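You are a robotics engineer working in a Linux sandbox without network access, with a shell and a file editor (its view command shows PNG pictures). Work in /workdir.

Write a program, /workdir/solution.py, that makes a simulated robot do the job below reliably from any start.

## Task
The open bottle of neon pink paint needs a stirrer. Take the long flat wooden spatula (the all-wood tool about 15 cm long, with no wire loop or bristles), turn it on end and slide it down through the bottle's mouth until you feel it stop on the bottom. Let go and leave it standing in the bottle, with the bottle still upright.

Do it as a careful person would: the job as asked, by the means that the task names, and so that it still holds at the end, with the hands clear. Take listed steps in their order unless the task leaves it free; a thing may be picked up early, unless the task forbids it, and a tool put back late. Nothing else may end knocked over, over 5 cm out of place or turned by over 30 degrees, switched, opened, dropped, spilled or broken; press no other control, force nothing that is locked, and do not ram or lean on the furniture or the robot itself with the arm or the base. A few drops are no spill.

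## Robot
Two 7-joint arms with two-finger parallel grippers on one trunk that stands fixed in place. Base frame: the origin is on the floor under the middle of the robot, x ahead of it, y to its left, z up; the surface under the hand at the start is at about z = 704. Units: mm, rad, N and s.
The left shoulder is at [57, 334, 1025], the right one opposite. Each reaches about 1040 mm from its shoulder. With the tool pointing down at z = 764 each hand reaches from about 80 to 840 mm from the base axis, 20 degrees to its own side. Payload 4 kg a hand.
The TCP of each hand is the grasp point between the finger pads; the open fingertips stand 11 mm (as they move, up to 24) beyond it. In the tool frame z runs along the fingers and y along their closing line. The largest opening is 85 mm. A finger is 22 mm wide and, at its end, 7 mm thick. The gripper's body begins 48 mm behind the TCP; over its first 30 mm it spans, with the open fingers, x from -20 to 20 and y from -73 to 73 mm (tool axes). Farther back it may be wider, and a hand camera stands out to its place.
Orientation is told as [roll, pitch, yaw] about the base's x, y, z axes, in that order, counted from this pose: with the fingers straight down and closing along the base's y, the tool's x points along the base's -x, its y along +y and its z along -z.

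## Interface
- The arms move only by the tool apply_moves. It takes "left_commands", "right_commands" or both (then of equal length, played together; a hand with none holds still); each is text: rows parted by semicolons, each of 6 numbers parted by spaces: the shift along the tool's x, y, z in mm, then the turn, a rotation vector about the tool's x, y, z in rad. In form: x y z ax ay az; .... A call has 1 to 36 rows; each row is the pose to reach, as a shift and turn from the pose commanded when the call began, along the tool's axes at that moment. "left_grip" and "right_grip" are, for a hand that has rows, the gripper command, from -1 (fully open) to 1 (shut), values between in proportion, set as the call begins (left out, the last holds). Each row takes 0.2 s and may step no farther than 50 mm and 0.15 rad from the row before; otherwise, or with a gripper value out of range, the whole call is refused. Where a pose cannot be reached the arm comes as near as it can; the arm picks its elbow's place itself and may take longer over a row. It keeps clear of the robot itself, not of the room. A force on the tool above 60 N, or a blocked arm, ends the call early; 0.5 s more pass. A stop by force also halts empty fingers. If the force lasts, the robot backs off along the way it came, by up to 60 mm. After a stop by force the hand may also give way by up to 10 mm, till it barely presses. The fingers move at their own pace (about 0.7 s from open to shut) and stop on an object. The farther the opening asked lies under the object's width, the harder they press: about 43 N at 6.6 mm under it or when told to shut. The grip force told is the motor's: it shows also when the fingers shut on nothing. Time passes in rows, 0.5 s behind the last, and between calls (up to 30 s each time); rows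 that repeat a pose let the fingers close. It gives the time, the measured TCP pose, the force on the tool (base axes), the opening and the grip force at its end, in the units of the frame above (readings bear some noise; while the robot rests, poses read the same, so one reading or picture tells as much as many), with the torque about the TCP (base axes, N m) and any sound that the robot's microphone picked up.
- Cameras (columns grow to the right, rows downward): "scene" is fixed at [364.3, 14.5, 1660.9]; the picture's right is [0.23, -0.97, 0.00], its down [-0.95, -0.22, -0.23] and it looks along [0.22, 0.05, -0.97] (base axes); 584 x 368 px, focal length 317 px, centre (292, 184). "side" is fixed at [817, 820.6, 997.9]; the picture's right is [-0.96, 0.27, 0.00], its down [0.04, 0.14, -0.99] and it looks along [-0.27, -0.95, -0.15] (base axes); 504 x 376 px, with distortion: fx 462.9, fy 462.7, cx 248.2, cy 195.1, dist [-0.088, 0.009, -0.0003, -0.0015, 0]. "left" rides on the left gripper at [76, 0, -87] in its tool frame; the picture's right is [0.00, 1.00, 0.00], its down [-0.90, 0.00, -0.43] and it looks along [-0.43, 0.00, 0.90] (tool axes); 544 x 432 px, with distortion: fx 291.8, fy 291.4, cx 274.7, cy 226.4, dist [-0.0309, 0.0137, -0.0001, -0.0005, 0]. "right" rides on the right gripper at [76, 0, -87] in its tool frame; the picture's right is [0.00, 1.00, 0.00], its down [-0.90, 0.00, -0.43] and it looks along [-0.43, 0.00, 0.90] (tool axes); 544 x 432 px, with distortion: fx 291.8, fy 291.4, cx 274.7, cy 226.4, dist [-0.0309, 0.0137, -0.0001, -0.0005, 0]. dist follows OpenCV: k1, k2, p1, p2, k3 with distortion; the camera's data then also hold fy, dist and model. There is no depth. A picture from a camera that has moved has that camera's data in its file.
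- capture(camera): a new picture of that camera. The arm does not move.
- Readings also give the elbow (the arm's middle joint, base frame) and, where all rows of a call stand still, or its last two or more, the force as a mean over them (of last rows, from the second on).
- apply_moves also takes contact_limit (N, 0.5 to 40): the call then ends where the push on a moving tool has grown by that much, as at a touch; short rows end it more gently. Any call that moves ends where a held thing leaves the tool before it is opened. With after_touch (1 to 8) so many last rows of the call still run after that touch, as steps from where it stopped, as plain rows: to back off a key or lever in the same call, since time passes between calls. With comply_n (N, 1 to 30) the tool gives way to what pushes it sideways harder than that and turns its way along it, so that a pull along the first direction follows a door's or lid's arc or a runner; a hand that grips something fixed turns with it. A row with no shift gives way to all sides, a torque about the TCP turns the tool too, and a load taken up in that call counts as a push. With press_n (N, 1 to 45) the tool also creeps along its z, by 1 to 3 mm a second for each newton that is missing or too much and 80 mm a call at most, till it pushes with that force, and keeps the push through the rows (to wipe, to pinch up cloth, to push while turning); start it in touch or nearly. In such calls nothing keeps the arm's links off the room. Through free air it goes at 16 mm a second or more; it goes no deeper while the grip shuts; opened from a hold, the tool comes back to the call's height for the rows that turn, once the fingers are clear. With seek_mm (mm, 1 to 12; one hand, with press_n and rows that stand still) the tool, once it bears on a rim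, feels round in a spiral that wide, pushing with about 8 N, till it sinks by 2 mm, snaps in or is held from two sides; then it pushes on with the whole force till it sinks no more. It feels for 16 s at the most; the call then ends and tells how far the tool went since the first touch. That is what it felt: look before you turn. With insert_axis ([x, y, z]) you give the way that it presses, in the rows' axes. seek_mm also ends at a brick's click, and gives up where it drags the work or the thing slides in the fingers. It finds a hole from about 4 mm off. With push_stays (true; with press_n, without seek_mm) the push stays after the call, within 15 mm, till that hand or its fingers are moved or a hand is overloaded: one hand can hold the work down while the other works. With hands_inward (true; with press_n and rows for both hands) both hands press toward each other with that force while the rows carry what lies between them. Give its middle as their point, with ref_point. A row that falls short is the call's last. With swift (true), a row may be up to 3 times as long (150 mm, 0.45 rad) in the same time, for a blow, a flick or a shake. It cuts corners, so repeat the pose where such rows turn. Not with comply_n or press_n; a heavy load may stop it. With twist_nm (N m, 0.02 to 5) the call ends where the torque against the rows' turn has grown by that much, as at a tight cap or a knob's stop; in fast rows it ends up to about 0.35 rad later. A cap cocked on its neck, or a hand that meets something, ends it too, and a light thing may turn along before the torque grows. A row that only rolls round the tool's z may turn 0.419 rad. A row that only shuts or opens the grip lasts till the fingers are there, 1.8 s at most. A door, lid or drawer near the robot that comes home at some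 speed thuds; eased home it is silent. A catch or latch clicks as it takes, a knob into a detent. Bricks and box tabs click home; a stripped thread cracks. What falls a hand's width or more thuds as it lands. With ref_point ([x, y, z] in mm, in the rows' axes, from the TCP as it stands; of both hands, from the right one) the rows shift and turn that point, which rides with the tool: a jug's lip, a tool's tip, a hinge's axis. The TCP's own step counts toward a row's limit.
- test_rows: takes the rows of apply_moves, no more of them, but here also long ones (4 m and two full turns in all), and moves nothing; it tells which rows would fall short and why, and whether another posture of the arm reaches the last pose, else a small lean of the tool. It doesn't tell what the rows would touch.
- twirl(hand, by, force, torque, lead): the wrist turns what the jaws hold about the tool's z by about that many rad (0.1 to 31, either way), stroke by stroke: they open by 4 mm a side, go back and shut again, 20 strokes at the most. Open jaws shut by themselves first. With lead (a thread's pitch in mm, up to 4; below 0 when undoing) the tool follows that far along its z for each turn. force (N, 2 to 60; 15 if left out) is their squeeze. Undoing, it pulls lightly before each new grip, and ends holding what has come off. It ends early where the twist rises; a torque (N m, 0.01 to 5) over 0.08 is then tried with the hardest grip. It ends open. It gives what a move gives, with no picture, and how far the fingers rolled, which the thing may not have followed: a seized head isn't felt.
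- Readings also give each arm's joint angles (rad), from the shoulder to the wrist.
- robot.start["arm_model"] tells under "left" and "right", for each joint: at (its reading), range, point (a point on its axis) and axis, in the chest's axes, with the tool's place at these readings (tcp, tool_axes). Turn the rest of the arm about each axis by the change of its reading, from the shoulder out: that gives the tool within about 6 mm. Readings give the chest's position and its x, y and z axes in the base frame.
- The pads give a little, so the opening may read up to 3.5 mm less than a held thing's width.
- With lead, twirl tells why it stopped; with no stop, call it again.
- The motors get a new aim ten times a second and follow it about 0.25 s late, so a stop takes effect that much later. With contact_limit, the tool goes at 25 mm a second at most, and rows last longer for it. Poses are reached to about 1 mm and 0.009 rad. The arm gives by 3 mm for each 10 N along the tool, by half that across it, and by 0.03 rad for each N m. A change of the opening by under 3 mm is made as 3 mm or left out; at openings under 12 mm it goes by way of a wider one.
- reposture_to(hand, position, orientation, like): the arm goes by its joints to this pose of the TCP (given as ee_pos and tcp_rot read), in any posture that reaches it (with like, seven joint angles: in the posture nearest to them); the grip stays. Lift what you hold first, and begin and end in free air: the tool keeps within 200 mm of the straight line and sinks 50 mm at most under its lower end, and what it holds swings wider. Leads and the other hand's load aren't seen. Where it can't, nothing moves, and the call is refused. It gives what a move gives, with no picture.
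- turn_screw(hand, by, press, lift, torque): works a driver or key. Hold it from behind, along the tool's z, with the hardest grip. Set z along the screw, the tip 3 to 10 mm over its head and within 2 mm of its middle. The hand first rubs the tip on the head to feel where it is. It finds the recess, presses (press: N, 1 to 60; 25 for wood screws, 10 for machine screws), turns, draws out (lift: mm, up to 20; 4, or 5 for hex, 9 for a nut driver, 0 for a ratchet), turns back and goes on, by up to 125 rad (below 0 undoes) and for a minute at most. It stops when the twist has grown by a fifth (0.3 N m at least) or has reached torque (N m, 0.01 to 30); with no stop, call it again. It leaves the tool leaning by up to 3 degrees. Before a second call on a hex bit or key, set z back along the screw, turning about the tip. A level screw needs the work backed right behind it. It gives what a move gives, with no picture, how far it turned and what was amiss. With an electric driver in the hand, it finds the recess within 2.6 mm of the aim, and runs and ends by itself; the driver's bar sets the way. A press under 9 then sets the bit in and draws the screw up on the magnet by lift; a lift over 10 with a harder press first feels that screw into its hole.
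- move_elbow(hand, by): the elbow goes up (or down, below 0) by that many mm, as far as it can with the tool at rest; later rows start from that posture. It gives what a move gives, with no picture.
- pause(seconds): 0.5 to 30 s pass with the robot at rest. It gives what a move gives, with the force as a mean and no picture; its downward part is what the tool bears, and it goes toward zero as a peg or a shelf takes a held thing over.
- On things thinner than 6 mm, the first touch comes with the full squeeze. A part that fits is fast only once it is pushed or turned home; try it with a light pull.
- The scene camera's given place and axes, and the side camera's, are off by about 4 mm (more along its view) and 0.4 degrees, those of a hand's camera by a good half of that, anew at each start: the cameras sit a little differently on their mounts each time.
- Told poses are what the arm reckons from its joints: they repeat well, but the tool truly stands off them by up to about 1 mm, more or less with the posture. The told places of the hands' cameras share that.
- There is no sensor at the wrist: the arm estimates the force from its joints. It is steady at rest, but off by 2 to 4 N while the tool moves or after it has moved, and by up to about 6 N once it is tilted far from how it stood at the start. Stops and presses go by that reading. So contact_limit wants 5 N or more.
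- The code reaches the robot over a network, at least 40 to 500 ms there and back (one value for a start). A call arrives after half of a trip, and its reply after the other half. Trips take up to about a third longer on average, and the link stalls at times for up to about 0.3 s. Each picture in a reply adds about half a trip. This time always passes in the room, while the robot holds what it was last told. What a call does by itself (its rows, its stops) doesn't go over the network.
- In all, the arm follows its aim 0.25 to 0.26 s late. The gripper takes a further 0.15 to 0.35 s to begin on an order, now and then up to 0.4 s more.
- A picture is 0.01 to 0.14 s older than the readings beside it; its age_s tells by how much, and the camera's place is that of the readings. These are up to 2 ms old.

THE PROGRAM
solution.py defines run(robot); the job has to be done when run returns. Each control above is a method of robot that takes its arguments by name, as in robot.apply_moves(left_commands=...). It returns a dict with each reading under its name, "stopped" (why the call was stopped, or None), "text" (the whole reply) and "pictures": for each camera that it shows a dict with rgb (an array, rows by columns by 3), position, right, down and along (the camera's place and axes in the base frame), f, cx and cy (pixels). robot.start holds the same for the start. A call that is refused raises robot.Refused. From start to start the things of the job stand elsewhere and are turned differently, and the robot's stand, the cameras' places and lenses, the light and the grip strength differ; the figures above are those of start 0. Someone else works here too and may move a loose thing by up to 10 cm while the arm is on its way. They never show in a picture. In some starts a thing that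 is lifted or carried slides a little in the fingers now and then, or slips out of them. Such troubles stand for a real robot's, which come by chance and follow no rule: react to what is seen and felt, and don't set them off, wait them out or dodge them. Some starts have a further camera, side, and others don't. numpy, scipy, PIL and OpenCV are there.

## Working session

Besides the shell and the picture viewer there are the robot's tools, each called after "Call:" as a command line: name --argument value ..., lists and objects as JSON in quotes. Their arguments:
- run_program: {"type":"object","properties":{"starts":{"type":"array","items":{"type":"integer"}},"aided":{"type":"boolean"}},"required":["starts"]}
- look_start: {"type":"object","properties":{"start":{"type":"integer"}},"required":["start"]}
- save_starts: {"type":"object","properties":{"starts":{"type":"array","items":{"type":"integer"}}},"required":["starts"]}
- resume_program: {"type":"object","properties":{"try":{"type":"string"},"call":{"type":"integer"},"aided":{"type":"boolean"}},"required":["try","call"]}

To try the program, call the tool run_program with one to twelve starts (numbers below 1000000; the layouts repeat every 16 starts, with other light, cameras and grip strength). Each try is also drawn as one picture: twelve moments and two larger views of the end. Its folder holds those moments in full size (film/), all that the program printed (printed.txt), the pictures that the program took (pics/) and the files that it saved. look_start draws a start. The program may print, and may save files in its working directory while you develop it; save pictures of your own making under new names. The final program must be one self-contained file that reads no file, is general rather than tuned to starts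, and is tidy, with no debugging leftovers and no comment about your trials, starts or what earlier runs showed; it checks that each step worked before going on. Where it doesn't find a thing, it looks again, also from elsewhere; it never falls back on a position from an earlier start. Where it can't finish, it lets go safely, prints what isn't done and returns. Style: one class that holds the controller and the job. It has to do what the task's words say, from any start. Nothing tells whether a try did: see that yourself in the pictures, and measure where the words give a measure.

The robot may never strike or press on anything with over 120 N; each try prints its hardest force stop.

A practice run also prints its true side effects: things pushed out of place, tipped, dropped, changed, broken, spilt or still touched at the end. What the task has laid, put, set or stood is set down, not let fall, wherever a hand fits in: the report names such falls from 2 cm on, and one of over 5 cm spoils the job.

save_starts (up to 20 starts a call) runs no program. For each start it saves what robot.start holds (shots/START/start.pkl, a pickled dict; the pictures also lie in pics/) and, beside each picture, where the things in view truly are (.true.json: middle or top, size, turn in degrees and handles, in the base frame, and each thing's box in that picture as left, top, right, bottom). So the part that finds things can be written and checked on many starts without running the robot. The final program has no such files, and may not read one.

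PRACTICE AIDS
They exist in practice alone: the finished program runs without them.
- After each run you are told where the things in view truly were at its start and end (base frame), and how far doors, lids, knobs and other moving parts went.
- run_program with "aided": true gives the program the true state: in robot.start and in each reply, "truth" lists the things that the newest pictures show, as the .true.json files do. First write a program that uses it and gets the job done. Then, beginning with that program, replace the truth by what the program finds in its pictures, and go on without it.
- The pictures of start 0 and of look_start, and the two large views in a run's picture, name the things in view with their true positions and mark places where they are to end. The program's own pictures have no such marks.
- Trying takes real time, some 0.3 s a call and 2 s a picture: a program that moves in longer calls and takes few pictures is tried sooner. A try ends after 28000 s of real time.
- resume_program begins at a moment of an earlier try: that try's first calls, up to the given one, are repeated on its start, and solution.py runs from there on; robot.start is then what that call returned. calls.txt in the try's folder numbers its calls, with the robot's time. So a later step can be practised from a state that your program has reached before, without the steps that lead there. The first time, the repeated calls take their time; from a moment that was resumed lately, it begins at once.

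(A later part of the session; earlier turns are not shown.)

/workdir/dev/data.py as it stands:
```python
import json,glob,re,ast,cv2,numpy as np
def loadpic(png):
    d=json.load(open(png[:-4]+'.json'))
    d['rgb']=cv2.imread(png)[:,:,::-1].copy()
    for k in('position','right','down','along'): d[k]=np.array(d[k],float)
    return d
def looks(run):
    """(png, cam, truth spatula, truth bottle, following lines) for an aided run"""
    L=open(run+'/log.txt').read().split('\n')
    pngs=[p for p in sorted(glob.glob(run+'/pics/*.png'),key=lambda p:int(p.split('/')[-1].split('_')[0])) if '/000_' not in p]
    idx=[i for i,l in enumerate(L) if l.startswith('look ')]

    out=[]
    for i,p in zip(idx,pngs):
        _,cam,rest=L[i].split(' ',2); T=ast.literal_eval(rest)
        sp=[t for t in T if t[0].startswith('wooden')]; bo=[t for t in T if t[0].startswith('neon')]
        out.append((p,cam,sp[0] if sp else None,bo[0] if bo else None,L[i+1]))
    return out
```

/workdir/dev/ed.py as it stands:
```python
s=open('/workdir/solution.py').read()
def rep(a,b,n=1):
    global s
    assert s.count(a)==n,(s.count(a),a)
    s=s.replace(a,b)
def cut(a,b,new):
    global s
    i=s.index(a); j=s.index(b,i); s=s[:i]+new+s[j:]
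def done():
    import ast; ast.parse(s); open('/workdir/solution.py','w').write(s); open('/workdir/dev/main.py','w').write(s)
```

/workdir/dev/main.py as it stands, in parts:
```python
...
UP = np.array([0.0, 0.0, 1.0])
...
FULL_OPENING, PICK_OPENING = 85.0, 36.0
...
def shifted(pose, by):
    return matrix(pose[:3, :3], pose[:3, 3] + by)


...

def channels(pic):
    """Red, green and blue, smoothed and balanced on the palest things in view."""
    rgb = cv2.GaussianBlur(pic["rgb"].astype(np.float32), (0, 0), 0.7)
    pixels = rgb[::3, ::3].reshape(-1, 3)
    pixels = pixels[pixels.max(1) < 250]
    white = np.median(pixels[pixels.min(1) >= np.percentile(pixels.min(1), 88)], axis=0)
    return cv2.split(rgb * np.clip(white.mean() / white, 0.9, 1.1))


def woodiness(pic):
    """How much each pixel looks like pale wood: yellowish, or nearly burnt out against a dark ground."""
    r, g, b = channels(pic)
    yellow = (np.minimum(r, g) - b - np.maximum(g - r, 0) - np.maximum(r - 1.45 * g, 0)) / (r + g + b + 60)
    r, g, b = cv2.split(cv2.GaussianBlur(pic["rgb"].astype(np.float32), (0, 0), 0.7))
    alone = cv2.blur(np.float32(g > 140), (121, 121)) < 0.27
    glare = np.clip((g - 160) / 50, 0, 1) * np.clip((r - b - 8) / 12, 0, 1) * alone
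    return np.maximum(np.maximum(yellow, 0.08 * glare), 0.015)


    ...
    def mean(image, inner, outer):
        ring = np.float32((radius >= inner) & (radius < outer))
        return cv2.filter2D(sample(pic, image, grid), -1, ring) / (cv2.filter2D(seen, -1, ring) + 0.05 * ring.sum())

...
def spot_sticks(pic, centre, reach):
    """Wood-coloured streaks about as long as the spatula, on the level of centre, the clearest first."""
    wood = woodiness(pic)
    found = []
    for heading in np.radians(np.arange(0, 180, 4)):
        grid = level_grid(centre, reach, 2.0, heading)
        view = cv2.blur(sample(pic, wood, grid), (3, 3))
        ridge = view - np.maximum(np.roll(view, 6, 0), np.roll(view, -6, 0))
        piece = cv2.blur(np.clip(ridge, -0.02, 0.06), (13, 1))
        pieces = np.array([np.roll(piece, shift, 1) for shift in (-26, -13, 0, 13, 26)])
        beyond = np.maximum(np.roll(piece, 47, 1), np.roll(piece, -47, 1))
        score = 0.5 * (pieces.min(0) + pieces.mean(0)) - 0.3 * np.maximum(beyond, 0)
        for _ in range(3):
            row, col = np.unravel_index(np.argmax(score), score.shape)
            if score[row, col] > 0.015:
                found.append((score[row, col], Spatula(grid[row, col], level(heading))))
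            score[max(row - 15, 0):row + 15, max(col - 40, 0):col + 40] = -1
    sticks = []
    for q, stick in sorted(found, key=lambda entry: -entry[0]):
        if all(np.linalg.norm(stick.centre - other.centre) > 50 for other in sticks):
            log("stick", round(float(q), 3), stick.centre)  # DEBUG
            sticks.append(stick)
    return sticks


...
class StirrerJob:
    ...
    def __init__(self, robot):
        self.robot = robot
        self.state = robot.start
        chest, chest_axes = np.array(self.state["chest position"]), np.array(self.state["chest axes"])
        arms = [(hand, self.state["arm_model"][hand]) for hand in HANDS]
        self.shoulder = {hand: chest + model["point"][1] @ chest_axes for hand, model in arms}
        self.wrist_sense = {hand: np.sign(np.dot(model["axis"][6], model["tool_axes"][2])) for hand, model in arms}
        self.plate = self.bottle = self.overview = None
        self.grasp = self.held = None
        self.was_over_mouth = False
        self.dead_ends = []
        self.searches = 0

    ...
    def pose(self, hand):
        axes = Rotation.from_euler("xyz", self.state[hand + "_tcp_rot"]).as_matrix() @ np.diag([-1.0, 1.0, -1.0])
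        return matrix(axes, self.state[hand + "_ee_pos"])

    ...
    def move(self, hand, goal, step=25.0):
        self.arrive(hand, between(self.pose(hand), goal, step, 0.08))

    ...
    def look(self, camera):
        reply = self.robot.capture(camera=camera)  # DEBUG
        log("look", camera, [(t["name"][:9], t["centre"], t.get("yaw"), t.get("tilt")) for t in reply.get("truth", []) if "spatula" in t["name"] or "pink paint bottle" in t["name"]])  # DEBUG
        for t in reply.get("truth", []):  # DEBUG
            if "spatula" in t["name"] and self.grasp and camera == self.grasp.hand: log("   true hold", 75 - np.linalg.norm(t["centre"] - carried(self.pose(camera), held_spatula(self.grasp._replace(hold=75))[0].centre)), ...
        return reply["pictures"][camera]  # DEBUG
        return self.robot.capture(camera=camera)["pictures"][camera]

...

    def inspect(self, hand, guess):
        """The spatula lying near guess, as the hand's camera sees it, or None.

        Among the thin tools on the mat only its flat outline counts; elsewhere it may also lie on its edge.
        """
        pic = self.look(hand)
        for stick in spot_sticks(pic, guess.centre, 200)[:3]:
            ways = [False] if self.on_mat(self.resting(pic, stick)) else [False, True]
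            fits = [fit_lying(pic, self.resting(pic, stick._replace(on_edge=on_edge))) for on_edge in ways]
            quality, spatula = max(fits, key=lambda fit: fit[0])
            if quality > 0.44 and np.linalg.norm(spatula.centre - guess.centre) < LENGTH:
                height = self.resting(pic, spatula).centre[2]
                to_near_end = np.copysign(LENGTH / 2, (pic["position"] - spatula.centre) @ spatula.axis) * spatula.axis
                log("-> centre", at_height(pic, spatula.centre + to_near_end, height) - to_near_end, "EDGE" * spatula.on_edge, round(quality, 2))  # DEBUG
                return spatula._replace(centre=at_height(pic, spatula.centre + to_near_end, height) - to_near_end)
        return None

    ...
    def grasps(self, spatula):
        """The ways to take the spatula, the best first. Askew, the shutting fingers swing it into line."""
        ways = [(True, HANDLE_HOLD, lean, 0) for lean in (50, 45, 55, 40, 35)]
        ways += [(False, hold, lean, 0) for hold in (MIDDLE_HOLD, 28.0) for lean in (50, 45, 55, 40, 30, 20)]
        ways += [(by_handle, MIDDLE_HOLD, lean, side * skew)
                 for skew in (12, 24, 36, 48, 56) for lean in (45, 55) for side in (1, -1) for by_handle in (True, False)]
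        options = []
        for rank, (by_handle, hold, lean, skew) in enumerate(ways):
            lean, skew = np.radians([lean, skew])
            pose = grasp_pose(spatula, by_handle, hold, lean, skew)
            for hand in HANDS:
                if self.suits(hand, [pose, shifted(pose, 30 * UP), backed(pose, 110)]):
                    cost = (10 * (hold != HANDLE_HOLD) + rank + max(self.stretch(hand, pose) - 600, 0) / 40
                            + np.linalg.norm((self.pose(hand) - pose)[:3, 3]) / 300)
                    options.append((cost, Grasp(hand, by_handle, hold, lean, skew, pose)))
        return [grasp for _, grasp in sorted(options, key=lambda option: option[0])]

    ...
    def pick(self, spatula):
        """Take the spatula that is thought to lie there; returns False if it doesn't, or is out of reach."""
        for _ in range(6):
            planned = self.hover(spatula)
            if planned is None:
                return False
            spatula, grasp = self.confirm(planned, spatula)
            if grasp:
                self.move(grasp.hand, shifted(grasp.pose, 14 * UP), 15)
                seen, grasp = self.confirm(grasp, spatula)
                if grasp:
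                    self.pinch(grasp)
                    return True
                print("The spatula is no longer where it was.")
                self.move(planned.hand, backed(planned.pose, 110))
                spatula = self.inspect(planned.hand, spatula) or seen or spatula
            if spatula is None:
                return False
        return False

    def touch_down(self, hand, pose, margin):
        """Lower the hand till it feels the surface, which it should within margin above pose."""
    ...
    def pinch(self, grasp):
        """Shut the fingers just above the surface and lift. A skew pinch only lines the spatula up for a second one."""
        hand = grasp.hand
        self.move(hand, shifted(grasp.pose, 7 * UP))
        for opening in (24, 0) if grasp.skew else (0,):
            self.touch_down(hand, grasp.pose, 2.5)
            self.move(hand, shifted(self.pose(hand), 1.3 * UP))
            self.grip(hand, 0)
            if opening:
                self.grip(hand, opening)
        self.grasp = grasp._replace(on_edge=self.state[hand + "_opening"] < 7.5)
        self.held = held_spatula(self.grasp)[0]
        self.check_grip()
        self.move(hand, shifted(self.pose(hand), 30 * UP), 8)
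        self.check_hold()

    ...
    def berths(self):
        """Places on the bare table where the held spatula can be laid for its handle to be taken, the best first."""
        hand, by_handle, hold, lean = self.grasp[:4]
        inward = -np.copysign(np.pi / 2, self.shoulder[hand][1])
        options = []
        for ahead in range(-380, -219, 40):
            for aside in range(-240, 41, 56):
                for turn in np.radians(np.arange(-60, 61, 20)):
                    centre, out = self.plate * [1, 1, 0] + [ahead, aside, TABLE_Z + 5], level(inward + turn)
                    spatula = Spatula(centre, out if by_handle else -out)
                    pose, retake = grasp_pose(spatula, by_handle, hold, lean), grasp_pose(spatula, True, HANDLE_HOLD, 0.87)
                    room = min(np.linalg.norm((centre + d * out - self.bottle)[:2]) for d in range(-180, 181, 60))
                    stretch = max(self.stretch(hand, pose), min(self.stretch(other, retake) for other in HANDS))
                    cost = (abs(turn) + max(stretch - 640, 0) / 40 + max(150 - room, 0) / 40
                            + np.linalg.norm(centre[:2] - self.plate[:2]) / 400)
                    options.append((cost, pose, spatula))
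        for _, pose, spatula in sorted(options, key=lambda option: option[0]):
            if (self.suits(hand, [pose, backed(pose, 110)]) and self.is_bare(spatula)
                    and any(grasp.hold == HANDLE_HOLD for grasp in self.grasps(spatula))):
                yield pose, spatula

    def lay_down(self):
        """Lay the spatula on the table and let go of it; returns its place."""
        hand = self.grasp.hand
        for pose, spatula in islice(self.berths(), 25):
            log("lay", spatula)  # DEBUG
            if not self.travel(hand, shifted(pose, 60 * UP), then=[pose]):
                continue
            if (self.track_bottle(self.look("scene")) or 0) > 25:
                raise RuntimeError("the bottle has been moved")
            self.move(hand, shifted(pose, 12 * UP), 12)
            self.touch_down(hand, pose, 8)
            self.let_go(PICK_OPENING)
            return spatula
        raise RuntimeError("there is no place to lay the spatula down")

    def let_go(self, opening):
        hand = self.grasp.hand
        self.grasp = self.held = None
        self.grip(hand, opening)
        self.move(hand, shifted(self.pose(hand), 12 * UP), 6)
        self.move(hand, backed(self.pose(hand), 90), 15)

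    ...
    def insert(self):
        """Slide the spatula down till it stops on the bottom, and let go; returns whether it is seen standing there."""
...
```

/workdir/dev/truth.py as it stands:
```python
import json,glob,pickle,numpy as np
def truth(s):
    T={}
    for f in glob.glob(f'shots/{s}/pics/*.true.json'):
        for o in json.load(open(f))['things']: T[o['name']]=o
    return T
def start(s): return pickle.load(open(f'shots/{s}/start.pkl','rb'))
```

View /workdir/dev/t.png

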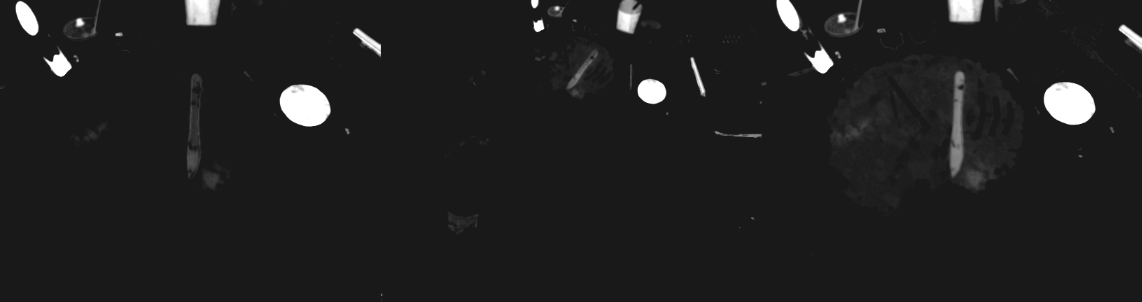

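```bash
cd /workdir && cat > dev/t14.py <<'E'
# robustness of stick spotting to exposure and cast
import sys,os; os.environ['OMP_NUM_THREADS']='1'; sys.path.insert(0,'.'); sys.path.insert(0,'dev')
import numpy as np, solution as S, cv2
cv2.setNumThreads(1)
from data import *
from multiprocessing import Pool
def chan2(pic):
    raw=cv2.GaussianBlur(pic["rgb"].astype(np.float32),(0,0),0.7)
    px=raw[::3,::3].reshape(-1,3); px=px[px.max(1)<250]
    px=px[px.min(1)>=np.percentile(px.min(1),80)]
    tint=px[:,2]/px[:,0]; px=px[(tint>=np.percentile(tint,50))&(tint<=np.percentile(tint,90))]
    white=np.median(px,axis=0)
    rgb=raw*np.clip(white.mean()/white,0.9,1.1)
    return cv2.split(np.where(raw>250,np.maximum(rgb,rgb.max(2,keepdims=True)),rgb))
def chan3(pic):
    raw=cv2.GaussianBlur(pic["rgb"].astype(np.float32),(0,0),0.7)
    px=raw[::3,::3].reshape(-1,3); px=px[px.max(1)<250]
    white=np.median(px[px.min(1)>=np.percentile(px.min(1),88)],axis=0)
    rgb=raw*np.clip(white.mean()/white,0.9,1.1)
    return cv2.split(np.where(raw>250,np.maximum(rgb,rgb.max(2,keepdims=True)),rgb))
V={'old':S.channels,'tint':chan2,'clip':chan3}
def one(a):
    p,c=a; out=[]
    for v in sys.argv[1].split(','):
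        S.channels=V[v]
        for gain in (1,1.15,1.3):
            pic=loadpic(p); pic['rgb']=np.uint8(np.clip(pic['rgb']*float(gain),0,255)); L=[]; S.log=lambda *a:L.append(a)
            S.spot_sticks(pic,c,120); t=[l[1] for l in L if np.linalg.norm(l[2]-c)<25]
            out.append(t[0] if t else 0)
    return out
J={}
for run in sorted(sum((glob.glob(g) for g in sys.argv[2:]),[])):
    for p,cam,sp,bo,nxt in looks(run):
        if cam!='scene' and sp and sp[1][2] in(707,783,786) and (nxt.startswith('stick') or p.endswith('012_start12/pics/012_left.png')):
            J.setdefault((run.split('_')[1],cam,sp[1][2]),(p,np.array(sp[1])+[0,0,2]))
res=np.array(Pool(4).map(one,list(J.values())))
for k,r in zip(J,res): print(k,(r*1000).astype(int))
print((res>0).sum(0),len(res))
E
nproc; time python dev/t14.py old,tint,clip 'runs/008_*' 'runs/009_*' 'runs/012_*'
```

```text
2
('start1', 'right', 783.0) [44 46 16 44 46 37 44 46 37]
('start10', 'right', 783.0) [40  0  0 40 26  0 40 23  0]
('start13', 'right', 783.0) [43  0  0 44 17  0 44 15  0]
('start13', 'left', 707.0) [60 55 21 60 55 21 60 55 20]
('start3', 'left', 783.0) [49 20  0 49 38  0 49 37  0]
('start3', 'right', 783.0) [38  0  0 38 18  0 38 16  0]
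('start5', 'left', 783.0) [45 44  0 45 46 29 45 45 22]
('start5', 'right', 707.0) [60 60 55 60 60 55 60 60 55]
('start6', 'right', 783.0) [45 47 27 45 47 32 45 47 30]
('start6', 'right', 707.0) [60 60 58 60 60 59 60 60 58]
('start6', 'left', 707.0) [37 16 15 37 16 15 37 16 15]
('start10', 'right', 707.0) [60 60 54 60 60 55 60 60 55]
('start11', 'left', 783.0) [43 45 33 43 44 44 43 45 44]
('start11', 'right', 707.0) [60 60  0 60 60 31 60 60 31]
('start3', 'left', 707.0) [60 58 22 60 58 23 60 58 22]
('start7', 'left', 783.0) [41 42 42 41 41 42 41 42 42]
('start7', 'left', 707.0) [60 60 59 60 60 60 60 60 60]
('start8', 'left', 783.0) [43 44 19 43 44 35 43 44 30]
('start8', 'right', 707.0) [56 30 25 56 31 28 56 30 25]
('start8', 'left', 707.0) [60 57 18 60 58 29 60 58 20]
('start12', 'left', 783.0) [ 0  0  0 28  0  0 26  0  0]
('start12', 'right', 707.0) [60 55 26 60 55 30 60 55 27]
('start12', 'left', 707.0) [55  0  0 56  0 15 56  0  0]
('start14', 'left', 783.0) [45 46 31 45 46 48 45 46 48]
('start5', 'left', 707.0) [60 60 58 60 60 59 60 60 59]
('start9', 'left', 783.0) [44 45 36 44 45 47 44 45 45]
('start9', 'right', 707.0) [60 60 34 60 60 40 60 60 35]
[26 22 19 27 25 22 27 25 21] 27
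real	0m12.329s
user	0m21.893s
sys	0m1.397s
```

```bash
cd /workdir && python - <<'E'
import cv2,numpy as np,glob
M={}
for s in range(56):
    for c in('left','right','scene'):
        im=cv2.imread(f'shots/{s}/pics/000_{c}.png').astype(float); M[s,c]=im.mean()
for c in('left','right','scene'):
    v=np.array([M[s,c] for s in range(56)]); print(c,np.percentile(v,[0,10,50,90,100]).round(),'top',np.argsort(-v)[:6],'low',np.argsort(v)[:4])
for run in sorted(glob.glob('runs/012_*')+glob.glob('runs/009_*')):
    s=int(run.split('start')[1])
    print(run,[round(M[s,c]) for c in('left','right')],' '.join(p.split('_')[-1][0]+str(int(cv2.imread(p).mean()))+'/'+str(int(100*(cv2.imread(p)[...,1]>250).mean())) for p in sorted(glob.glob(run+'/pics/*.png'))[4:16] if 'scene' not in p))
E
```

```text
left [ 81.  85.  99. 108. 138.] top [33 12 26 44 27  6] low [30 47 13 41]
right [ 82.  85.  92. 103. 113.] top [35 44 20  2 50  5] low [16  6 27 49]
scene [ 76.  92. 105. 115. 145.] top [42 48 27 44 51 15] low [16 24 14 32]
runs/009_start10 [100, 91] r130/0 r105/0 r120/0 r69/0 r65/0 r65/0 r81/0 r80/0 r75/0 r76/0
runs/009_start11 [100, 90] l130/0 l134/0 l122/0 r92/0 r92/0 r90/0 r98/1 r90/0 r92/0 r84/0
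runs/009_start3 [102, 101] l140/3 l127/0 l124/0 l73/0 l67/0 l75/0 l78/0 l89/0 l83/0 l78/0
runs/009_start5 [100, 104] l111/0 l107/0 l110/0 l100/0 l110/0 l103/0 l130/1
runs/009_start7 [94, 92] l101/0 l118/0 l116/0 l62/0 l64/0 l61/0 l93/0 l99/0 l97/0 l77/0
runs/009_start8 [108, 98] l98/0 l117/0 l111/0 r82/0 r78/0 r89/0 r97/3 l77/1 r84/0 r86/0
runs/012_start12 [126, 99] l150/16 l129/17 l95/3 r100/0 r89/0 l137/7 l158/7 l147/5
runs/012_start14 [96, 103] l102/0 l91/0 l97/0 l99/0 l95/0 l96/0 l87/0 l79/0 l95/0
runs/012_start5 [100, 104] l103/0 l104/0 l116/0 l75/1 l75/0 l76/1 r97/4 r89/0 r94/1 r109/0
runs/012_start6 [108, 82] r123/0 r115/0 r118/0 r119/0 r112/0 r96/0 r94/0 r109/0 r115/0
runs/012_start9 [92, 98] l122/0 l116/0 l117/0 l120/0 r92/5 r84/4 r73/0 r112/5 r94/0 r86/0
```

```bash
cd /workdir && python - <<'E'
import sys; sys.path.insert(0,'/workdir/dev')
from ed import *
cut('def channels(','def woodiness(','''def channels(pic):
    """Red, green and blue, smoothed and balanced on the whitest things in view; what is burnt out stays on top."""
    raw = cv2.GaussianBlur(pic["rgb"].astype(np.float32), (0, 0), 0.7)
    pixels = raw[::3, ::3].reshape(-1, 3)
    pixels = pixels[pixels.max(1) < 250]
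    pixels = pixels[pixels.min(1) >= np.percentile(pixels.min(1), 80)]
    by_coolness = pixels[np.argsort(pixels[:, 2] / pixels[:, 0])]
    white = np.median(by_coolness[len(pixels) // 2:len(pixels) * 9 // 10], axis=0)
    rgb = raw * np.clip(white.mean() / white, 0.9, 1.1)
    return cv2.split(np.where(raw > 250, rgb.max(2, keepdims=True), rgb))


''')
rep('if score[row, col] > 0.015:','if score[row, col] > 0.012:')
rep('''    def inspect(self, hand, guess):
        """The spatula lying near guess, as the hand's camera sees it, or None.
''','''    def inspect(self, hand, guess):
        """The spatula lying near guess, as the hand's camera sees it in one of a few pictures, or None."""
        return next(filter(None, (self.recognise(self.look(hand), guess) for _ in range(3))), None)

    def recognise(self, pic, guess):
        """The spatula lying near guess in this picture, or None.
''')
rep('''        pic = self.look(hand)
        for stick in spot_sticks(pic, guess.centre''','''        for stick in spot_sticks(pic, guess.centre''')
rep('''                            + np.linalg.norm((self.pose(hand) - pose)[:3, 3]) / 300)
''','''                            + np.linalg.norm((self.pose(hand) - pose)[:3, 3]) / 300 + 20 * (hand == self.blind_hand))
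''')
rep('''            if spatula is None:
                return False
        return False
''','''            if spatula is None:
                self.blind_hand = planned.hand
                return False
        return False
''')
rep('''        hand = grasp.hand
        self.move(hand, shifted(grasp.pose, 7 * UP))
''','''        hand, self.blind_hand = grasp.hand, None
        self.move(hand, shifted(grasp.pose, 7 * UP))
''')
rep('''        self.grasp = self.held = None
        self.was_over_mouth = False
        self.dead_ends = []
''','''        self.grasp = self.held = self.blind_hand = None
        self.was_over_mouth = False
        self.dead_ends, self.used_berths = [], []
''')
rep('''                            + np.linalg.norm(centre[:2] - self.plate[:2]) / 400)
''','''                            + np.linalg.norm(centre[:2] - self.plate[:2]) / 400
                            + sum(np.linalg.norm(centre - used) < 60 for used in self.used_berths) / 2)
''')
rep('''            self.let_go(PICK_OPENING)
            return spatula
''','''            self.let_go(PICK_OPENING)
            self.used_berths.append(spatula.centre)
            return spatula
''')
done()
E
sed -i 's/Pool(8)/Pool(2)/' dev/t9.py dev/t12.py dev/t13.py; sed -i 's/not nxt.startswith(.stick.): continue/not (nxt.startswith("stick") or p.endswith("012_start12\/pics\/012_left.png")): continue/' dev/t12.py; export OMP_NUM_THREADS=1 OPENBLAS_NUM_THREADS=1; time python dev/t12.py lh 'runs/009_*' 'runs/011_*' 'runs/012_*'; time python dev/t9.py s 'runs/012_*' | tr ' ' '\n' | grep -v ':\[0\]/1' | tr '\n' ' '
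```

```text
012_start5 043_left z707 t0 cam -39 148: F0.62/0.51 E0.43/0.39 al13.4 la0.0 dir1 edgeFalse
012_start6 022_right z783 t0 cam 79 203: F0.21/0.20 F0.37/0.36 E0.26/0.26 F0.26/0.24 F0.21/0.20 F0.37/0.36 E0.26/0.26 F0.26/0.24 F0.21/0.20 F0.37/0.36 E0.26/0.26 F0.26/0.24 NONE
88 low al 0.5 2.4 13.4 high 0.8 1.7
009_start11 053_right 12 q0.80 [-2.1  1. ] [-3.1  1.1] along-3.3 e[-1.1  1.4 -3.7]
009_start11 055_right 12 q0.79 [-2.1  0.9] [-3.1  1. ] along-3.6 e[-0.8  1.9 -4.5]
009_start3 020_left 12 q0.58 [ 5.6 -0.3] [-0.7 -3.2] along-26.7 e[-12.1   1.1 -24.1]
009_start7 020_left 12 q0.43 [5.6 1. ] [-3.3 -3.1] along-26.8 e[-13.5   3.2 -23.3]
009_start7 054_left 12 q0.69 [3.8 1.1] [-2.9  1.8] along3.0 e[0.2 1.9 3.8]
012_start5 023_left 45 q0.58 [10.7  0.2] [ 0.9 -0.7] along0.0 e[-3.5  0.7  2. ]
012_start6 113_left 12 q0.72 [7.2 1.1] [-1.3  3.7] along0.7 e[-0.2 -0.2  1. ]
012_start6 116_left 12 q0.70 [7.2 0.9] [-1.2  3.4] along0.4 e[-0.4  0.2  0.8]
65 handle [ 0.8  1.  -1.7 12. ] [0.1 2.2 5.3 0. ] min q 0.4328010974142277
8:[0]/2 29:[0]/2 33:NOPLATE 012_start12 | 012_start12 090:[0]/3 | 012_start12 111:[0]/3 | 012_start12 131:[0]/2 | 012_start14 | 012_start5 | 012_start6 | 012_start6 | 012_start6 087:[0]/2 | 012_start9 
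real	0m48.511s
user	1m25.865s
sys	0m2.363s

real	2m3.889s
user	3m11.517s
sys	0m44.578s
```

Call:
run_program --starts '[33,16,17,18,19,23,26,31]' --aided true

```text
start 33: the program ran to its end; ended at 76 s after 43 calls; force stops 0; side effects: none; picture: runs/013_start33/film.png
truly, at the start (base frame, mm): wooden modelling spatula middle [864.0, 161.0, 783.0], turned -157.0 degrees; pink paint top [368.0, -9.0, 708.0], turned -177.0 degrees; blue paint tube middle [690.0, -256.0, 813.0], turned -98.0 degrees; neon pink paint cap middle [450.0, -180.0, 715.0], turned -90.0 degrees; white tissue ball middle [695.0, -192.0, 770.0], turned -90.0 degrees; neon yellow paint cap middle [722.0, -317.0, 854.0], turned -90.0 degrees; neon pink paint bottle middle [368.0, -9.0, 766.0], turned -177.0 degrees; dark purple paint cap middle [785.0, -230.0, 845.0], turned -90.0 degrees; lime pencil middle [765.0, -110.0, 803.0], turned 0.0 degrees; black pastel box middle [748.0, -163.0, 770.0], turned -78.0 degrees; blue tube's cap middle [690.0, -256.0, 752.0], turned -98.0 degrees; crimson paint cap middle [690.0, -393.0, 894.0], turned -90.0 degrees; glue cap middle [798.0, -168.0, 825.0], turned -90.0 degrees; neon yellow paint bottle middle [722.0, -317.0, 800.0], turned -90.0 degrees; dry clay scrap middle [760.0, 424.0, 773.0], turned -155.0 degrees; dry clay scrap middle [760.0, 441.0, 777.0], turned 135.0 degrees
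truly, at the end (base frame, mm): wooden modelling spatula middle [366.0, -2.0, 782.0], turned 83.0 degrees; pink paint top [368.0, -8.0, 708.0], turned -178.0 degrees; crimson paint cap middle [690.0, -393.0, 894.0], turned -90.0 degrees; crimson paint bottle middle [690.0, -393.0, 821.0], turned -90.0 degrees; brown jar lid middle [634.0, -593.0, 772.0], turned -90.0 degrees; neon yellow paint cap middle [722.0, -317.0, 854.0], turned -90.0 degrees; fixative spray button middle [762.0, -394.0, 902.0], slid to -0.0 (shut 0.0, open 3.0); neon pink paint cap middle [450.0, -180.0, 715.0], turned -90.0 degrees; brown slip jar middle [634.0, -593.0, 740.0], turned -90.0 degrees; blue paint tube middle [690.0, -256.0, 813.0], turned -98.0 degrees; neon yellow paint bottle middle [722.0, -317.0, 800.0], turned -90.0 degrees; white eraser middle [445.0, -728.0, 710.0], turned 5.0 degrees; fixative spray middle [762.0, -394.0, 814.0], turned -98.0 degrees; purple pastel block middle [505.0, -730.0, 713.0], turned -10.0 degrees
truly, parts that move: fixative spray button slides from 0 (shut) to 3 (open) mm: -0 at the start, -0 to -0 on the way, -0 at the end; turntable plate turns from 0 (shut) to 360 (open) degrees: -0 at the start, -0 to 0.5 on the way, 0.5 at the end; mist bottle button slides from 0 (shut) to 6 (open) mm: -0 at the start, -0 to -0 on the way, -0 at the end
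The spatula is no longer where it was.
The spatula stands in the bottle.

start 16: the program ran to its end; ended at 75 s after 35 calls; force stops 0; side effects: none; picture: runs/013_start16/film.png
truly, at the start (base frame, mm): wooden modelling spatula middle [854.0, 115.0, 783.0], turned -129.0 degrees; pink paint top [465.0, 72.0, 708.0], turned -159.0 degrees; neon pink paint bottle middle [465.0, 72.0, 766.0], turned -159.0 degrees; dry clay scrap middle [760.0, 373.0, 773.0], turned -155.0 degrees; dry clay scrap middle [760.0, 391.0, 777.0], turned 135.0 degrees; dry clay scrap middle [775.0, 355.0, 772.0], turned -115.0 degrees; neon pink paint cap middle [450.0, -230.0, 715.0], turned -90.0 degrees; dry clay scrap middle [766.0, 399.0, 769.0], turned 132.0 degrees; dry clay scrap middle [763.0, 386.0, 762.0], turned 163.0 degrees; dry clay scrap middle [768.0, 365.0, 762.0], turned -148.0 degrees; dry clay scrap middle [789.0, 352.0, 778.0], turned -14.0 degrees; dry clay scrap middle [783.0, 401.0, 777.0], turned 108.0 degrees; flat wooden stick middle [801.0, 379.0, 788.0], turned 22.0 degrees; dry clay scrap middle [786.0, 383.0, 774.0], turned -61.0 degrees; dry clay scrap middle [788.0, 380.0, 762.0], turned -100.0 degrees; dry clay scrap middle [802.0, 353.0, 771.0], turned -58.0 degrees
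truly, at the end (base frame, mm): wooden modelling spatula middle [460.0, 66.0, 782.0], turned -131.0 degrees; pink paint top [465.0, 72.0, 708.0], turned -159.0 degrees; crimson paint cap middle [690.0, -443.0, 894.0], turned -90.0 degrees; neon pink paint cap middle [450.0, -230.0, 715.0], turned -90.0 degrees; crimson paint bottle middle [690.0, -443.0, 821.0], turned -90.0 degrees; neon yellow paint cap middle [722.0, -367.0, 854.0], turned -90.0 degrees; blue paint tube middle [690.0, -306.0, 813.0], turned -98.0 degrees; fixative spray button middle [762.0, -444.0, 902.0], slid to -0.0 (shut 0.0, open 3.0); brown jar lid middle [634.0, -643.0, 772.0], turned -90.0 degrees; neon yellow paint bottle middle [722.0, -367.0, 800.0], turned -90.0 degrees; blue tube's cap middle [690.0, -306.0, 752.0], turned -98.0 degrees; brown slip jar middle [634.0, -643.0, 740.0], turned -90.0 degrees; fixative spray middle [762.0, -444.0, 814.0], turned -98.0 degrees
truly, parts that move: fixative spray button slides from 0 (shut) to 3 (open) mm: -0 at the start, -0 to -0 on the way, -0 at the end; turntable plate turns from 0 (shut) to 360 (open) degrees: -0 at the start, -0 to 1.5 on the way, 1.2 at the end; mist bottle button slides from 0 (shut) to 6 (open) mm: -0 at the start, -0 to -0 on the way, -0 at the end
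The spatula stands in the bottle.

start 17: the program ran to its end; ended at 69 s after 34 calls; force stops 0; side effects: none; picture: runs/013_start17/film.png
truly, at the start (base frame, mm): wooden modelling spatula middle [864.0, 161.0, 783.0], turned -157.0 degrees; pink paint top [368.0, -9.0, 708.0], turned -177.0 degrees; blue paint tube middle [690.0, -256.0, 813.0], turned -98.0 degrees; neon yellow paint cap middle [722.0, -317.0, 854.0], turned -90.0 degrees; white tissue ball middle [695.0, -192.0, 770.0], turned -90.0 degrees; neon pink paint cap middle [450.0, -180.0, 715.0], turned -90.0 degrees; crimson paint cap middle [690.0, -393.0, 894.0], turned -90.0 degrees; dark purple paint cap middle [785.0, -230.0, 845.0], turned -90.0 degrees; dry clay scrap middle [760.0, 423.0, 773.0], turned -155.0 degrees; dry clay scrap middle [760.0, 441.0, 777.0], turned 135.0 degrees; lime pencil middle [765.0, -110.0, 803.0], turned 0.0 degrees; dry clay scrap middle [775.0, 405.0, 772.0], turned -115.0 degrees; neon pink paint bottle middle [368.0, -9.0, 766.0], turned -177.0 degrees; dry clay scrap middle [763.0, 436.0, 762.0], turned 163.0 degrees; glue cap middle [798.0, -168.0, 825.0], turned -90.0 degrees; dry clay scrap middle [768.0, 415.0, 762.0], turned -148.0 degrees
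truly, at the end (base frame, mm): wooden modelling spatula middle [368.0, 1.0, 782.0], turned 98.0 degrees; pink paint top [369.0, -7.0, 708.0], turned 173.0 degrees; crimson paint cap middle [690.0, -393.0, 894.0], turned -90.0 degrees; crimson paint bottle middle [690.0, -393.0, 821.0], turned -90.0 degrees; brown jar lid middle [634.0, -593.0, 772.0], turned -90.0 degrees; neon yellow paint cap middle [722.0, -317.0, 854.0], turned -90.0 degrees; fixative spray button middle [762.0, -394.0, 902.0], slid to -0.0 (shut 0.0, open 3.0); neon pink paint cap middle [450.0, -180.0, 715.0], turned -90.0 degrees; brown slip jar middle [634.0, -593.0, 740.0], turned -90.0 degrees; blue paint tube middle [690.0, -256.0, 813.0], turned -98.0 degrees; neon yellow paint bottle middle [722.0, -317.0, 800.0], turned -90.0 degrees; white eraser middle [445.0, -728.0, 710.0], turned 5.0 degrees; fixative spray middle [762.0, -394.0, 814.0], turned -98.0 degrees; purple pastel block middle [505.0, -730.0, 713.0], turned -10.0 degrees
truly, parts that move: fixative spray button slides from 0 (shut) to 3 (open) mm: -0 at the start, -0 to -0 on the way, -0 at the end; turntable plate turns from 0 (shut) to 360 (open) degrees: -0 at the start, -2.1 to 0.7 on the way, -2.1 at the end; mist bottle button slides from 0 (shut) to 6 (open) mm: -0 at the start, -0 to -0 on the way, -0 at the end
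The spatula stands in the bottle.

start 18: the program ran to its end; ended at 83 s after 46 calls; force stops 0; side effects: none; picture: runs/013_start18/film.png
truly, at the start (base frame, mm): wooden modelling spatula middle [757.0, 109.0, 783.0], turned 171.0 degrees; pink paint top [482.0, -114.0, 708.0], turned 99.0 degrees; neon pink paint bottle middle [482.0, -114.0, 766.0], turned 99.0 degrees; white tissue ball middle [645.0, -292.0, 770.0], turned -90.0 degrees; lime pencil middle [715.0, -210.0, 803.0], turned 0.0 degrees; blue paint tube middle [640.0, -356.0, 813.0], turned -98.0 degrees; black pastel box middle [698.0, -263.0, 770.0], turned -78.0 degrees; dry clay scrap middle [710.0, 324.0, 773.0], turned -155.0 degrees; dry clay scrap middle [710.0, 341.0, 777.0], turned 135.0 degrees; neon pink paint cap middle [400.0, -280.0, 715.0], turned -90.0 degrees; glue cap middle [748.0, -268.0, 825.0], turned -90.0 degrees; dry clay scrap middle [725.0, 305.0, 772.0], turned -115.0 degrees; dark purple paint cap middle [735.0, -330.0, 845.0], turned -90.0 degrees; dry clay scrap middle [716.0, 349.0, 769.0], turned 132.0 degrees; dry clay scrap middle [712.0, 336.0, 762.0], turned 163.0 degrees; dry clay scrap middle [718.0, 315.0, 762.0], turned -148.0 degrees
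truly, at the end (base frame, mm): wooden modelling spatula middle [475.0, -117.0, 783.0], turned -141.0 degrees; pink paint top [482.0, -114.0, 708.0], turned 99.0 degrees; crimson paint cap middle [640.0, -493.0, 894.0], turned -90.0 degrees; neon yellow paint cap middle [672.0, -417.0, 854.0], turned -90.0 degrees; crimson paint bottle middle [640.0, -493.0, 821.0], turned -90.0 degrees; neon pink paint cap middle [400.0, -280.0, 715.0], turned -90.0 degrees; blue paint tube middle [640.0, -356.0, 813.0], turned -98.0 degrees; fixative spray button middle [712.0, -494.0, 902.0], slid to -0.0 (shut 0.0, open 3.0); neon yellow paint bottle middle [672.0, -417.0, 800.0], turned -90.0 degrees; blue tube's cap middle [640.0, -356.0, 752.0], turned -98.0 degrees; white tissue ball middle [645.0, -292.0, 770.0], turned -90.0 degrees; fixative spray middle [712.0, -494.0, 814.0], turned -98.0 degrees; dark purple paint cap middle [735.0, -330.0, 845.0], turned -90.0 degrees; brown jar lid middle [584.0, -693.0, 772.0], turned -90.0 degrees; dry clay scrap middle [710.0, 341.0, 777.0], turned 135.0 degrees; dry clay scrap middle [710.0, 324.0, 773.0], turned -155.0 degrees
truly, parts that move: fixative spray button slides from 0 (shut) to 3 (open) mm: -0 at the start, -0 to -0 on the way, -0 at the end; turntable plate turns from 0 (shut) to 360 (open) degrees: -0 at the start, -1.2 to 0.5 on the way, -1.2 at the end; mist bottle button slides from 0 (shut) to 6 (open) mm: -0 at the start, -0 to -0 on the way, -0 at the end
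The spatula is no longer where it was.
The spatula stands in the bottle.

start 19: the program ran to its end; ended at 131 s after 69 calls; force stops 0; side effects: none; picture: runs/013_start19/film.png
truly, at the start (base frame, mm): wooden modelling spatula middle [819.0, 263.0, 783.0], turned 41.0 degrees; pink paint top [478.0, 46.0, 708.0], turned 9.0 degrees; neon pink paint bottle middle [478.0, 46.0, 766.0], turned 9.0 degrees; neon pink paint cap middle [400.0, -180.0, 715.0], turned -90.0 degrees; dry clay scrap middle [710.0, 441.0, 777.0], turned 135.0 degrees; dry clay scrap middle [710.0, 423.0, 773.0], turned -155.0 degrees; dry clay scrap middle [716.0, 449.0, 769.0], turned 132.0 degrees; dry clay scrap middle [725.0, 405.0, 772.0], turned -115.0 degrees; dry clay scrap middle [713.0, 436.0, 762.0], turned 163.0 degrees; white tissue ball middle [645.0, -192.0, 770.0], turned -90.0 degrees; blue paint tube middle [640.0, -256.0, 813.0], turned -98.0 degrees; dry clay scrap middle [718.0, 415.0, 762.0], turned -148.0 degrees; dry clay scrap middle [733.0, 451.0, 777.0], turned 108.0 degrees; dry clay scrap middle [739.0, 402.0, 778.0], turned -14.0 degrees; flat wooden stick middle [751.0, 429.0, 788.0], turned 22.0 degrees; lime pencil middle [715.0, -110.0, 803.0], turned 0.0 degrees
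truly, at the end (base frame, mm): wooden modelling spatula middle [476.0, 54.0, 782.0], turned 94.0 degrees; pink paint top [478.0, 46.0, 708.0], turned 9.0 degrees; crimson paint cap middle [640.0, -393.0, 894.0], turned -90.0 degrees; crimson paint bottle middle [640.0, -393.0, 821.0], turned -90.0 degrees; neon yellow paint cap middle [672.0, -317.0, 854.0], turned -90.0 degrees; fixative spray button middle [712.0, -394.0, 902.0], slid to -0.0 (shut 0.0, open 3.0); brown jar lid middle [584.0, -593.0, 772.0], turned -90.0 degrees; blue paint tube middle [640.0, -256.0, 813.0], turned -98.0 degrees; brown slip jar middle [584.0, -593.0, 740.0], turned -90.0 degrees; neon yellow paint bottle middle [672.0, -317.0, 800.0], turned -90.0 degrees; fixative spray middle [712.0, -394.0, 814.0], turned -98.0 degrees; neon pink paint cap middle [400.0, -180.0, 715.0], turned -90.0 degrees; dry clay scrap middle [710.0, 441.0, 777.0], turned 135.0 degrees; dry clay scrap middle [710.0, 423.0, 773.0], turned -155.0 degrees; blue tube's cap middle [640.0, -256.0, 752.0], turned -98.0 degrees; dry clay scrap middle [716.0, 449.0, 769.0], turned 132.0 degrees
truly, parts that move: fixative spray button slides from 0 (shut) to 3 (open) mm: -0 at the start, -0 to -0 on the way, -0 at the end; turntable plate turns from 0 (shut) to 360 (open) degrees: -0 at the start, -0.5 to 2.3 on the way, 2.3 at the end
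The spatula is no longer where it was.
The spatula stands in the bottle.

start 23: the program ran to its end; ended at 112 s after 60 calls; force stops 0; side effects: none; picture: runs/013_start23/film.png
truly, at the start (base frame, mm): wooden modelling spatula middle [777.0, 207.0, 783.0], turned 2.0 degrees; pink paint top [536.0, 23.0, 708.0], turned -43.0 degrees; dry clay scrap middle [760.0, 373.0, 773.0], turned -155.0 degrees; dry clay scrap middle [760.0, 391.0, 777.0], turned 135.0 degrees; dry clay scrap middle [775.0, 355.0, 772.0], turned -115.0 degrees; dry clay scrap middle [768.0, 365.0, 762.0], turned -148.0 degrees; dry clay scrap middle [763.0, 386.0, 762.0], turned 163.0 degrees; dry clay scrap middle [766.0, 399.0, 769.0], turned 132.0 degrees; dry clay scrap middle [789.0, 352.0, 778.0], turned -14.0 degrees; neon pink paint cap middle [450.0, -230.0, 715.0], turned -90.0 degrees; blue paint tube middle [690.0, -306.0, 813.0], turned -98.0 degrees; dry clay scrap middle [786.0, 383.0, 774.0], turned -61.0 degrees; dry clay scrap middle [783.0, 401.0, 777.0], turned 108.0 degrees; flat wooden stick middle [801.0, 379.0, 788.0], turned 22.0 degrees; neon pink paint bottle middle [536.0, 23.0, 766.0], turned -43.0 degrees; white tissue ball middle [695.0, -242.0, 770.0], turned -90.0 degrees
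truly, at the end (base frame, mm): wooden modelling spatula middle [529.0, 24.0, 782.0], turned 150.0 degrees; pink paint top [536.0, 23.0, 708.0], turned -43.0 degrees; crimson paint cap middle [690.0, -443.0, 894.0], turned -90.0 degrees; neon pink paint cap middle [450.0, -230.0, 715.0], turned -90.0 degrees; crimson paint bottle middle [690.0, -443.0, 821.0], turned -90.0 degrees; neon yellow paint cap middle [722.0, -367.0, 854.0], turned -90.0 degrees; fixative spray button middle [762.0, -444.0, 902.0], slid to -0.0 (shut 0.0, open 3.0); blue paint tube middle [690.0, -306.0, 813.0], turned -98.0 degrees; brown jar lid middle [634.0, -643.0, 772.0], turned -90.0 degrees; neon yellow paint bottle middle [722.0, -367.0, 800.0], turned -90.0 degrees; fixative spray middle [762.0, -444.0, 814.0], turned -98.0 degrees; brown slip jar middle [634.0, -643.0, 740.0], turned -90.0 degrees
truly, parts that move: fixative spray button slides from 0 (shut) to 3 (open) mm: -0 at the start, -0 to -0 on the way, -0 at the end; turntable plate turns from 0 (shut) to 360 (open) degrees: -0 at the start, -0.5 to -0 on the way, -0.2 at the end
The spatula stands in the bottle.

start 26: the program ran to its end; ended at 313 s after 163 calls; force stops 0; side effects: none; picture: runs/013_start26/film.png
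truly, at the start (base frame, mm): wooden modelling spatula middle [783.0, 264.0, 783.0], turned -87.0 degrees; pink paint top [434.0, -96.0, 708.0], turned 27.0 degrees; neon pink paint bottle middle [434.0, -96.0, 766.0], turned 27.0 degrees; neon pink paint cap middle [450.0, -180.0, 715.0], turned -90.0 degrees; blue paint tube middle [690.0, -256.0, 813.0], turned -98.0 degrees; white tissue ball middle [695.0, -192.0, 770.0], turned -90.0 degrees; black pastel box middle [748.0, -163.0, 770.0], turned -78.0 degrees; lime pencil middle [765.0, -110.0, 803.0], turned 0.0 degrees; neon yellow paint cap middle [722.0, -317.0, 854.0], turned -90.0 degrees; dark purple paint cap middle [785.0, -230.0, 845.0], turned -90.0 degrees; glue cap middle [798.0, -168.0, 825.0], turned -90.0 degrees; neon yellow paint bottle middle [722.0, -317.0, 800.0], turned -90.0 degrees; dark purple paint bottle middle [785.0, -230.0, 794.0], turned -90.0 degrees; crimson paint cap middle [690.0, -393.0, 894.0], turned -90.0 degrees; small glue bottle middle [798.0, -168.0, 782.0], turned -90.0 degrees; dry clay scrap middle [760.0, 424.0, 773.0], turned -155.0 degrees
truly, at the end (base frame, mm): wooden modelling spatula middle [689.0, 242.0, 707.0], turned -87.0 degrees; pink paint top [434.0, -96.0, 708.0], turned 27.0 degrees; crimson paint cap middle [690.0, -393.0, 894.0], turned -90.0 degrees; crimson paint bottle middle [690.0, -393.0, 821.0], turned -90.0 degrees; neon yellow paint cap middle [722.0, -317.0, 854.0], turned -90.0 degrees; fixative spray button middle [762.0, -394.0, 902.0], slid to -0.0 (shut 0.0, open 3.0); neon pink paint cap middle [450.0, -180.0, 715.0], turned -90.0 degrees; blue paint tube middle [690.0, -256.0, 813.0], turned -98.0 degrees; neon yellow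 paint bottle middle [722.0, -317.0, 800.0], turned -90.0 degrees; white eraser middle [445.0, -728.0, 710.0], turned 5.0 degrees; neon pink paint bottle middle [434.0, -96.0, 766.0], turned 27.0 degrees; fixative spray middle [762.0, -394.0, 814.0], turned -98.0 degrees; purple pastel block middle [505.0, -730.0, 713.0], turned -10.0 degrees
truly, parts that move: fixative spray button slides from 0 (shut) to 3 (open) mm: -0 at the start, -0 to -0 on the way, -0 at the end; turntable plate turns from 0 (shut) to 360 (open) degrees: -0 at the start, -0.2 to 2.5 on the way, 2.5 at the end
The spatula is no longer where it was.
Trouble: the surface is not felt where it should be
Trouble: the surface is not felt where it should be
Trouble: the spatula is not found within reach
Trouble: the spatula is not found within reach
Trouble: the surface is not felt where it should be
Trouble: the spatula is not found within reach
Not done: the spatula does not stand in the bottle.

start 31: the program ran to its end; ended at 106 s after 44 calls; force stops 0; side effects: none; picture: runs/013_start31/film.png
truly, at the start (base frame, mm): wooden modelling spatula middle [806.0, 211.0, 783.0], turned -170.0 degrees; pink paint top [435.0, 100.0, 708.0], turned 63.0 degrees; white tissue ball middle [695.0, -192.0, 770.0], turned -90.0 degrees; neon pink paint cap middle [450.0, -180.0, 715.0], turned -90.0 degrees; blue paint tube middle [690.0, -256.0, 813.0], turned -98.0 degrees; lime pencil middle [765.0, -110.0, 803.0], turned 0.0 degrees; black pastel box middle [748.0, -163.0, 770.0], turned -78.0 degrees; neon pink paint bottle middle [435.0, 100.0, 766.0], turned 63.0 degrees; glue cap middle [798.0, -168.0, 825.0], turned -90.0 degrees; dark purple paint cap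 middle [785.0, -230.0, 845.0], turned -90.0 degrees; neon yellow paint cap middle [722.0, -317.0, 854.0], turned -90.0 degrees; dry clay scrap middle [760.0, 423.0, 773.0], turned -155.0 degrees; dry clay scrap middle [760.0, 441.0, 777.0], turned 135.0 degrees; small glue bottle middle [798.0, -168.0, 782.0], turned -90.0 degrees; dark purple paint bottle middle [785.0, -230.0, 794.0], turned -90.0 degrees; neon yellow paint bottle middle [722.0, -317.0, 800.0], turned -90.0 degrees
truly, at the end (base frame, mm): wooden modelling spatula middle [429.0, 95.0, 783.0], turned -153.0 degrees; pink paint top [435.0, 100.0, 708.0], turned 63.0 degrees; crimson paint cap middle [690.0, -393.0, 894.0], turned -90.0 degrees; crimson paint bottle middle [690.0, -393.0, 821.0], turned -90.0 degrees; brown jar lid middle [634.0, -593.0, 772.0], turned -90.0 degrees; neon yellow paint cap middle [722.0, -317.0, 854.0], turned -90.0 degrees; fixative spray button middle [762.0, -394.0, 902.0], slid to -0.0 (shut 0.0, open 3.0); neon pink paint cap middle [450.0, -180.0, 715.0], turned -90.0 degrees; brown slip jar middle [634.0, -593.0, 740.0], turned -90.0 degrees; blue paint tube middle [690.0, -256.0, 813.0], turned -98.0 degrees; neon yellow paint bottle middle [722.0, -317.0, 800.0], turned -90.0 degrees; neon pink paint bottle middle [435.0, 100.0, 766.0], turned 63.0 degrees; white eraser middle [445.0, -728.0, 710.0], turned 5.0 degrees; fixative spray middle [762.0, -394.0, 814.0], turned -98.0 degrees; purple pastel block middle [505.0, -730.0, 713.0], turned -10.0 degrees
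truly, parts that move: fixative spray button slides from 0 (shut) to 3 (open) mm: -0 at the start, -0 to -0 on the way, -0 at the end; turntable plate turns from 0 (shut) to 360 (open) degrees: -0 at the start, -0.1 to 0.3 on the way, -0.1 at the end; mist bottle button slides from 0 (shut) to 6 (open) mm: -0 at the start, -0 to -0 on the way, -0 at the end
The spatula is no longer where it was.
The spatula stands in the bottle.
```

```bash
cd /workdir && python dev/show.py runs/013_start26 | cut -c1-3000; ls runs/013_start26/pics | grep png | tr '\n' ' '
```

```text
== runs/013_start26
S:S783,264,783/-87/0 | hover ('left', False, 45.0) [45. 12.] | L:S783,264,783/-87/0 | -> centre [783. 263.8 785. ] 0.66 | L:S783,264,783/-87/0 | -> centre [782.8 262.9 785. ] 0.73 | t33.4 STOP z778.9 touch | t41.0 STOP z779.7 touch | L:S789,265,813/-75/0 | hold45.7 | held 0.668 [-1. 0.2] [0.5 0.9] | lay ([600., 179., 709.]), ([-0., 1., -0.]), on_edge=False) | S:S599,180,766/-91/0 | t56.8 STOP z705.1 touch | hover ('right', True, 12.0) [45. 0.] | R:S600,179,707/-91/0 | -> centre [600.9 179. 709. ] 0.92 | R:S665,237,707/-89/0 | -> centre [665.5 235.5 709. ] 0.91 | R:S665,237,707/-89/0 | -> centre [665.2 236. 709. ] 0.89 | hover ('left', False, 45.0) [55. 48.] | L:S665,237,707/-89/0 | -> centre [665.3 237.7 709. ] 0.9 | L:S665,237,707/-89/0 | -> centre [664.9 236.9 709. ] 0.91 | t104.2 STOP z701.7 touch | t107.3 STOP z709.5  stopped in row 3 (left hand): the held thing left the tool; the commanded pose is now the measured one | t111.4 STOP z709.1 touch | t113.2 STOP z709. touch | t114.8 STOP z709. touch | TROUBLE the surface is not felt where it should be | S:S681,241,707/-80/0 | hover ('left', False, 45.0) [55. 48.] | L:S681,241,707/-80/0 | -> centre [680.8 242.1 709. ] 0.86 | L:S681,241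,707/-80/0 | -> centre [680.6 240.3 709. ] 0.87 | t136.9 STOP z702. touch | t144.4 STOP z708.9 touch | t146.2 STOP z708.7 touch | t148.0 STOP z708.7 touch | TROUBLE the surface is not felt where it should be | S:S684,241,707/-83/0 | S:S684,241,707/-83/0 | L:S684,241,707/-83/0 | L:S684,241,707/-83/0 | hover ('left', True, 45.0) [ 55. -56.] | L:S684,241,707/-83/0 | -> centre [686. 238.7 709. ] 0.81 | R:S684,241,707/-83/0 | R:S684,241,707/-83/0 | TROUBLE the spatula is not found within reach | S:S684,241,707/-83/0 | S:S684,241,707/-83/0 | L:S684,241,707/-83/0 | L:S684,241,707/-83/0 | R:S684,241,707/-83/0 | R:S684,241,707/-83/0 | TROUBLE the spatula is not found within reach | S:S684,241,707/-83/0 | hover ('left', False, 45.0) [55. 56.] | L:S684,241,707/-83/0 | -> centre [685.3 242.2 709. ] 0.84 | L:S684,241,707/-83/0 | -> centre [685. 240.6 709. ] 0.88 | t237.4 STOP z701.1 touch | t245.3 STOP z709.5 touch | t247.2 STOP z709.3 touch | t248.8 STOP z709.4 touch | TROUBLE the surface is not felt where it should be | S:S689,242,707/-87/0 | S:S689,242,707/-87/0 | L:S689,242,707/-87/0 | hover ('left', False, 45.0) [55. 56.] | L:S689,242,707/-87/0 | -> centre [689.6 243. 709. ] 0.81 | L:S689,242,707/-87/0 | R:S689,242,707/-87/0 | hover ('left', True, 12.0) [50. 0.] | L:S689,242,707/-87/0 | L:S689,242,707/-87/0 | L:S689,242,707/-87/0 | R:S689,242,707/-87/0 | TROUBLE the spatula is not found within reach
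000_left.png 000_right.png 000_scene.png 000_side.png 007_scene.png 012_left.png 015_left.png 028_left.png 032_scene.png 047_right.png 050_right.png 052_right.png 060_left.png 062_left.png 077_scene.png 082_left.png 084_left.png 098_scene.png 099_scene.png 102_left.png 106_left.png 110_left.png 116_right.png 120_right.png 123_scene.png 124_scene.png 127_left.png 130_left.png 136_right.png 140_right.png 143_scene.png 147_left.png 149_left.png 162_scene.png 163_scene.png 166_left.png 170_left.png 174_left.png 179_right.png 186_left.png 187_left.png 188_left.png 194_right.png 
```

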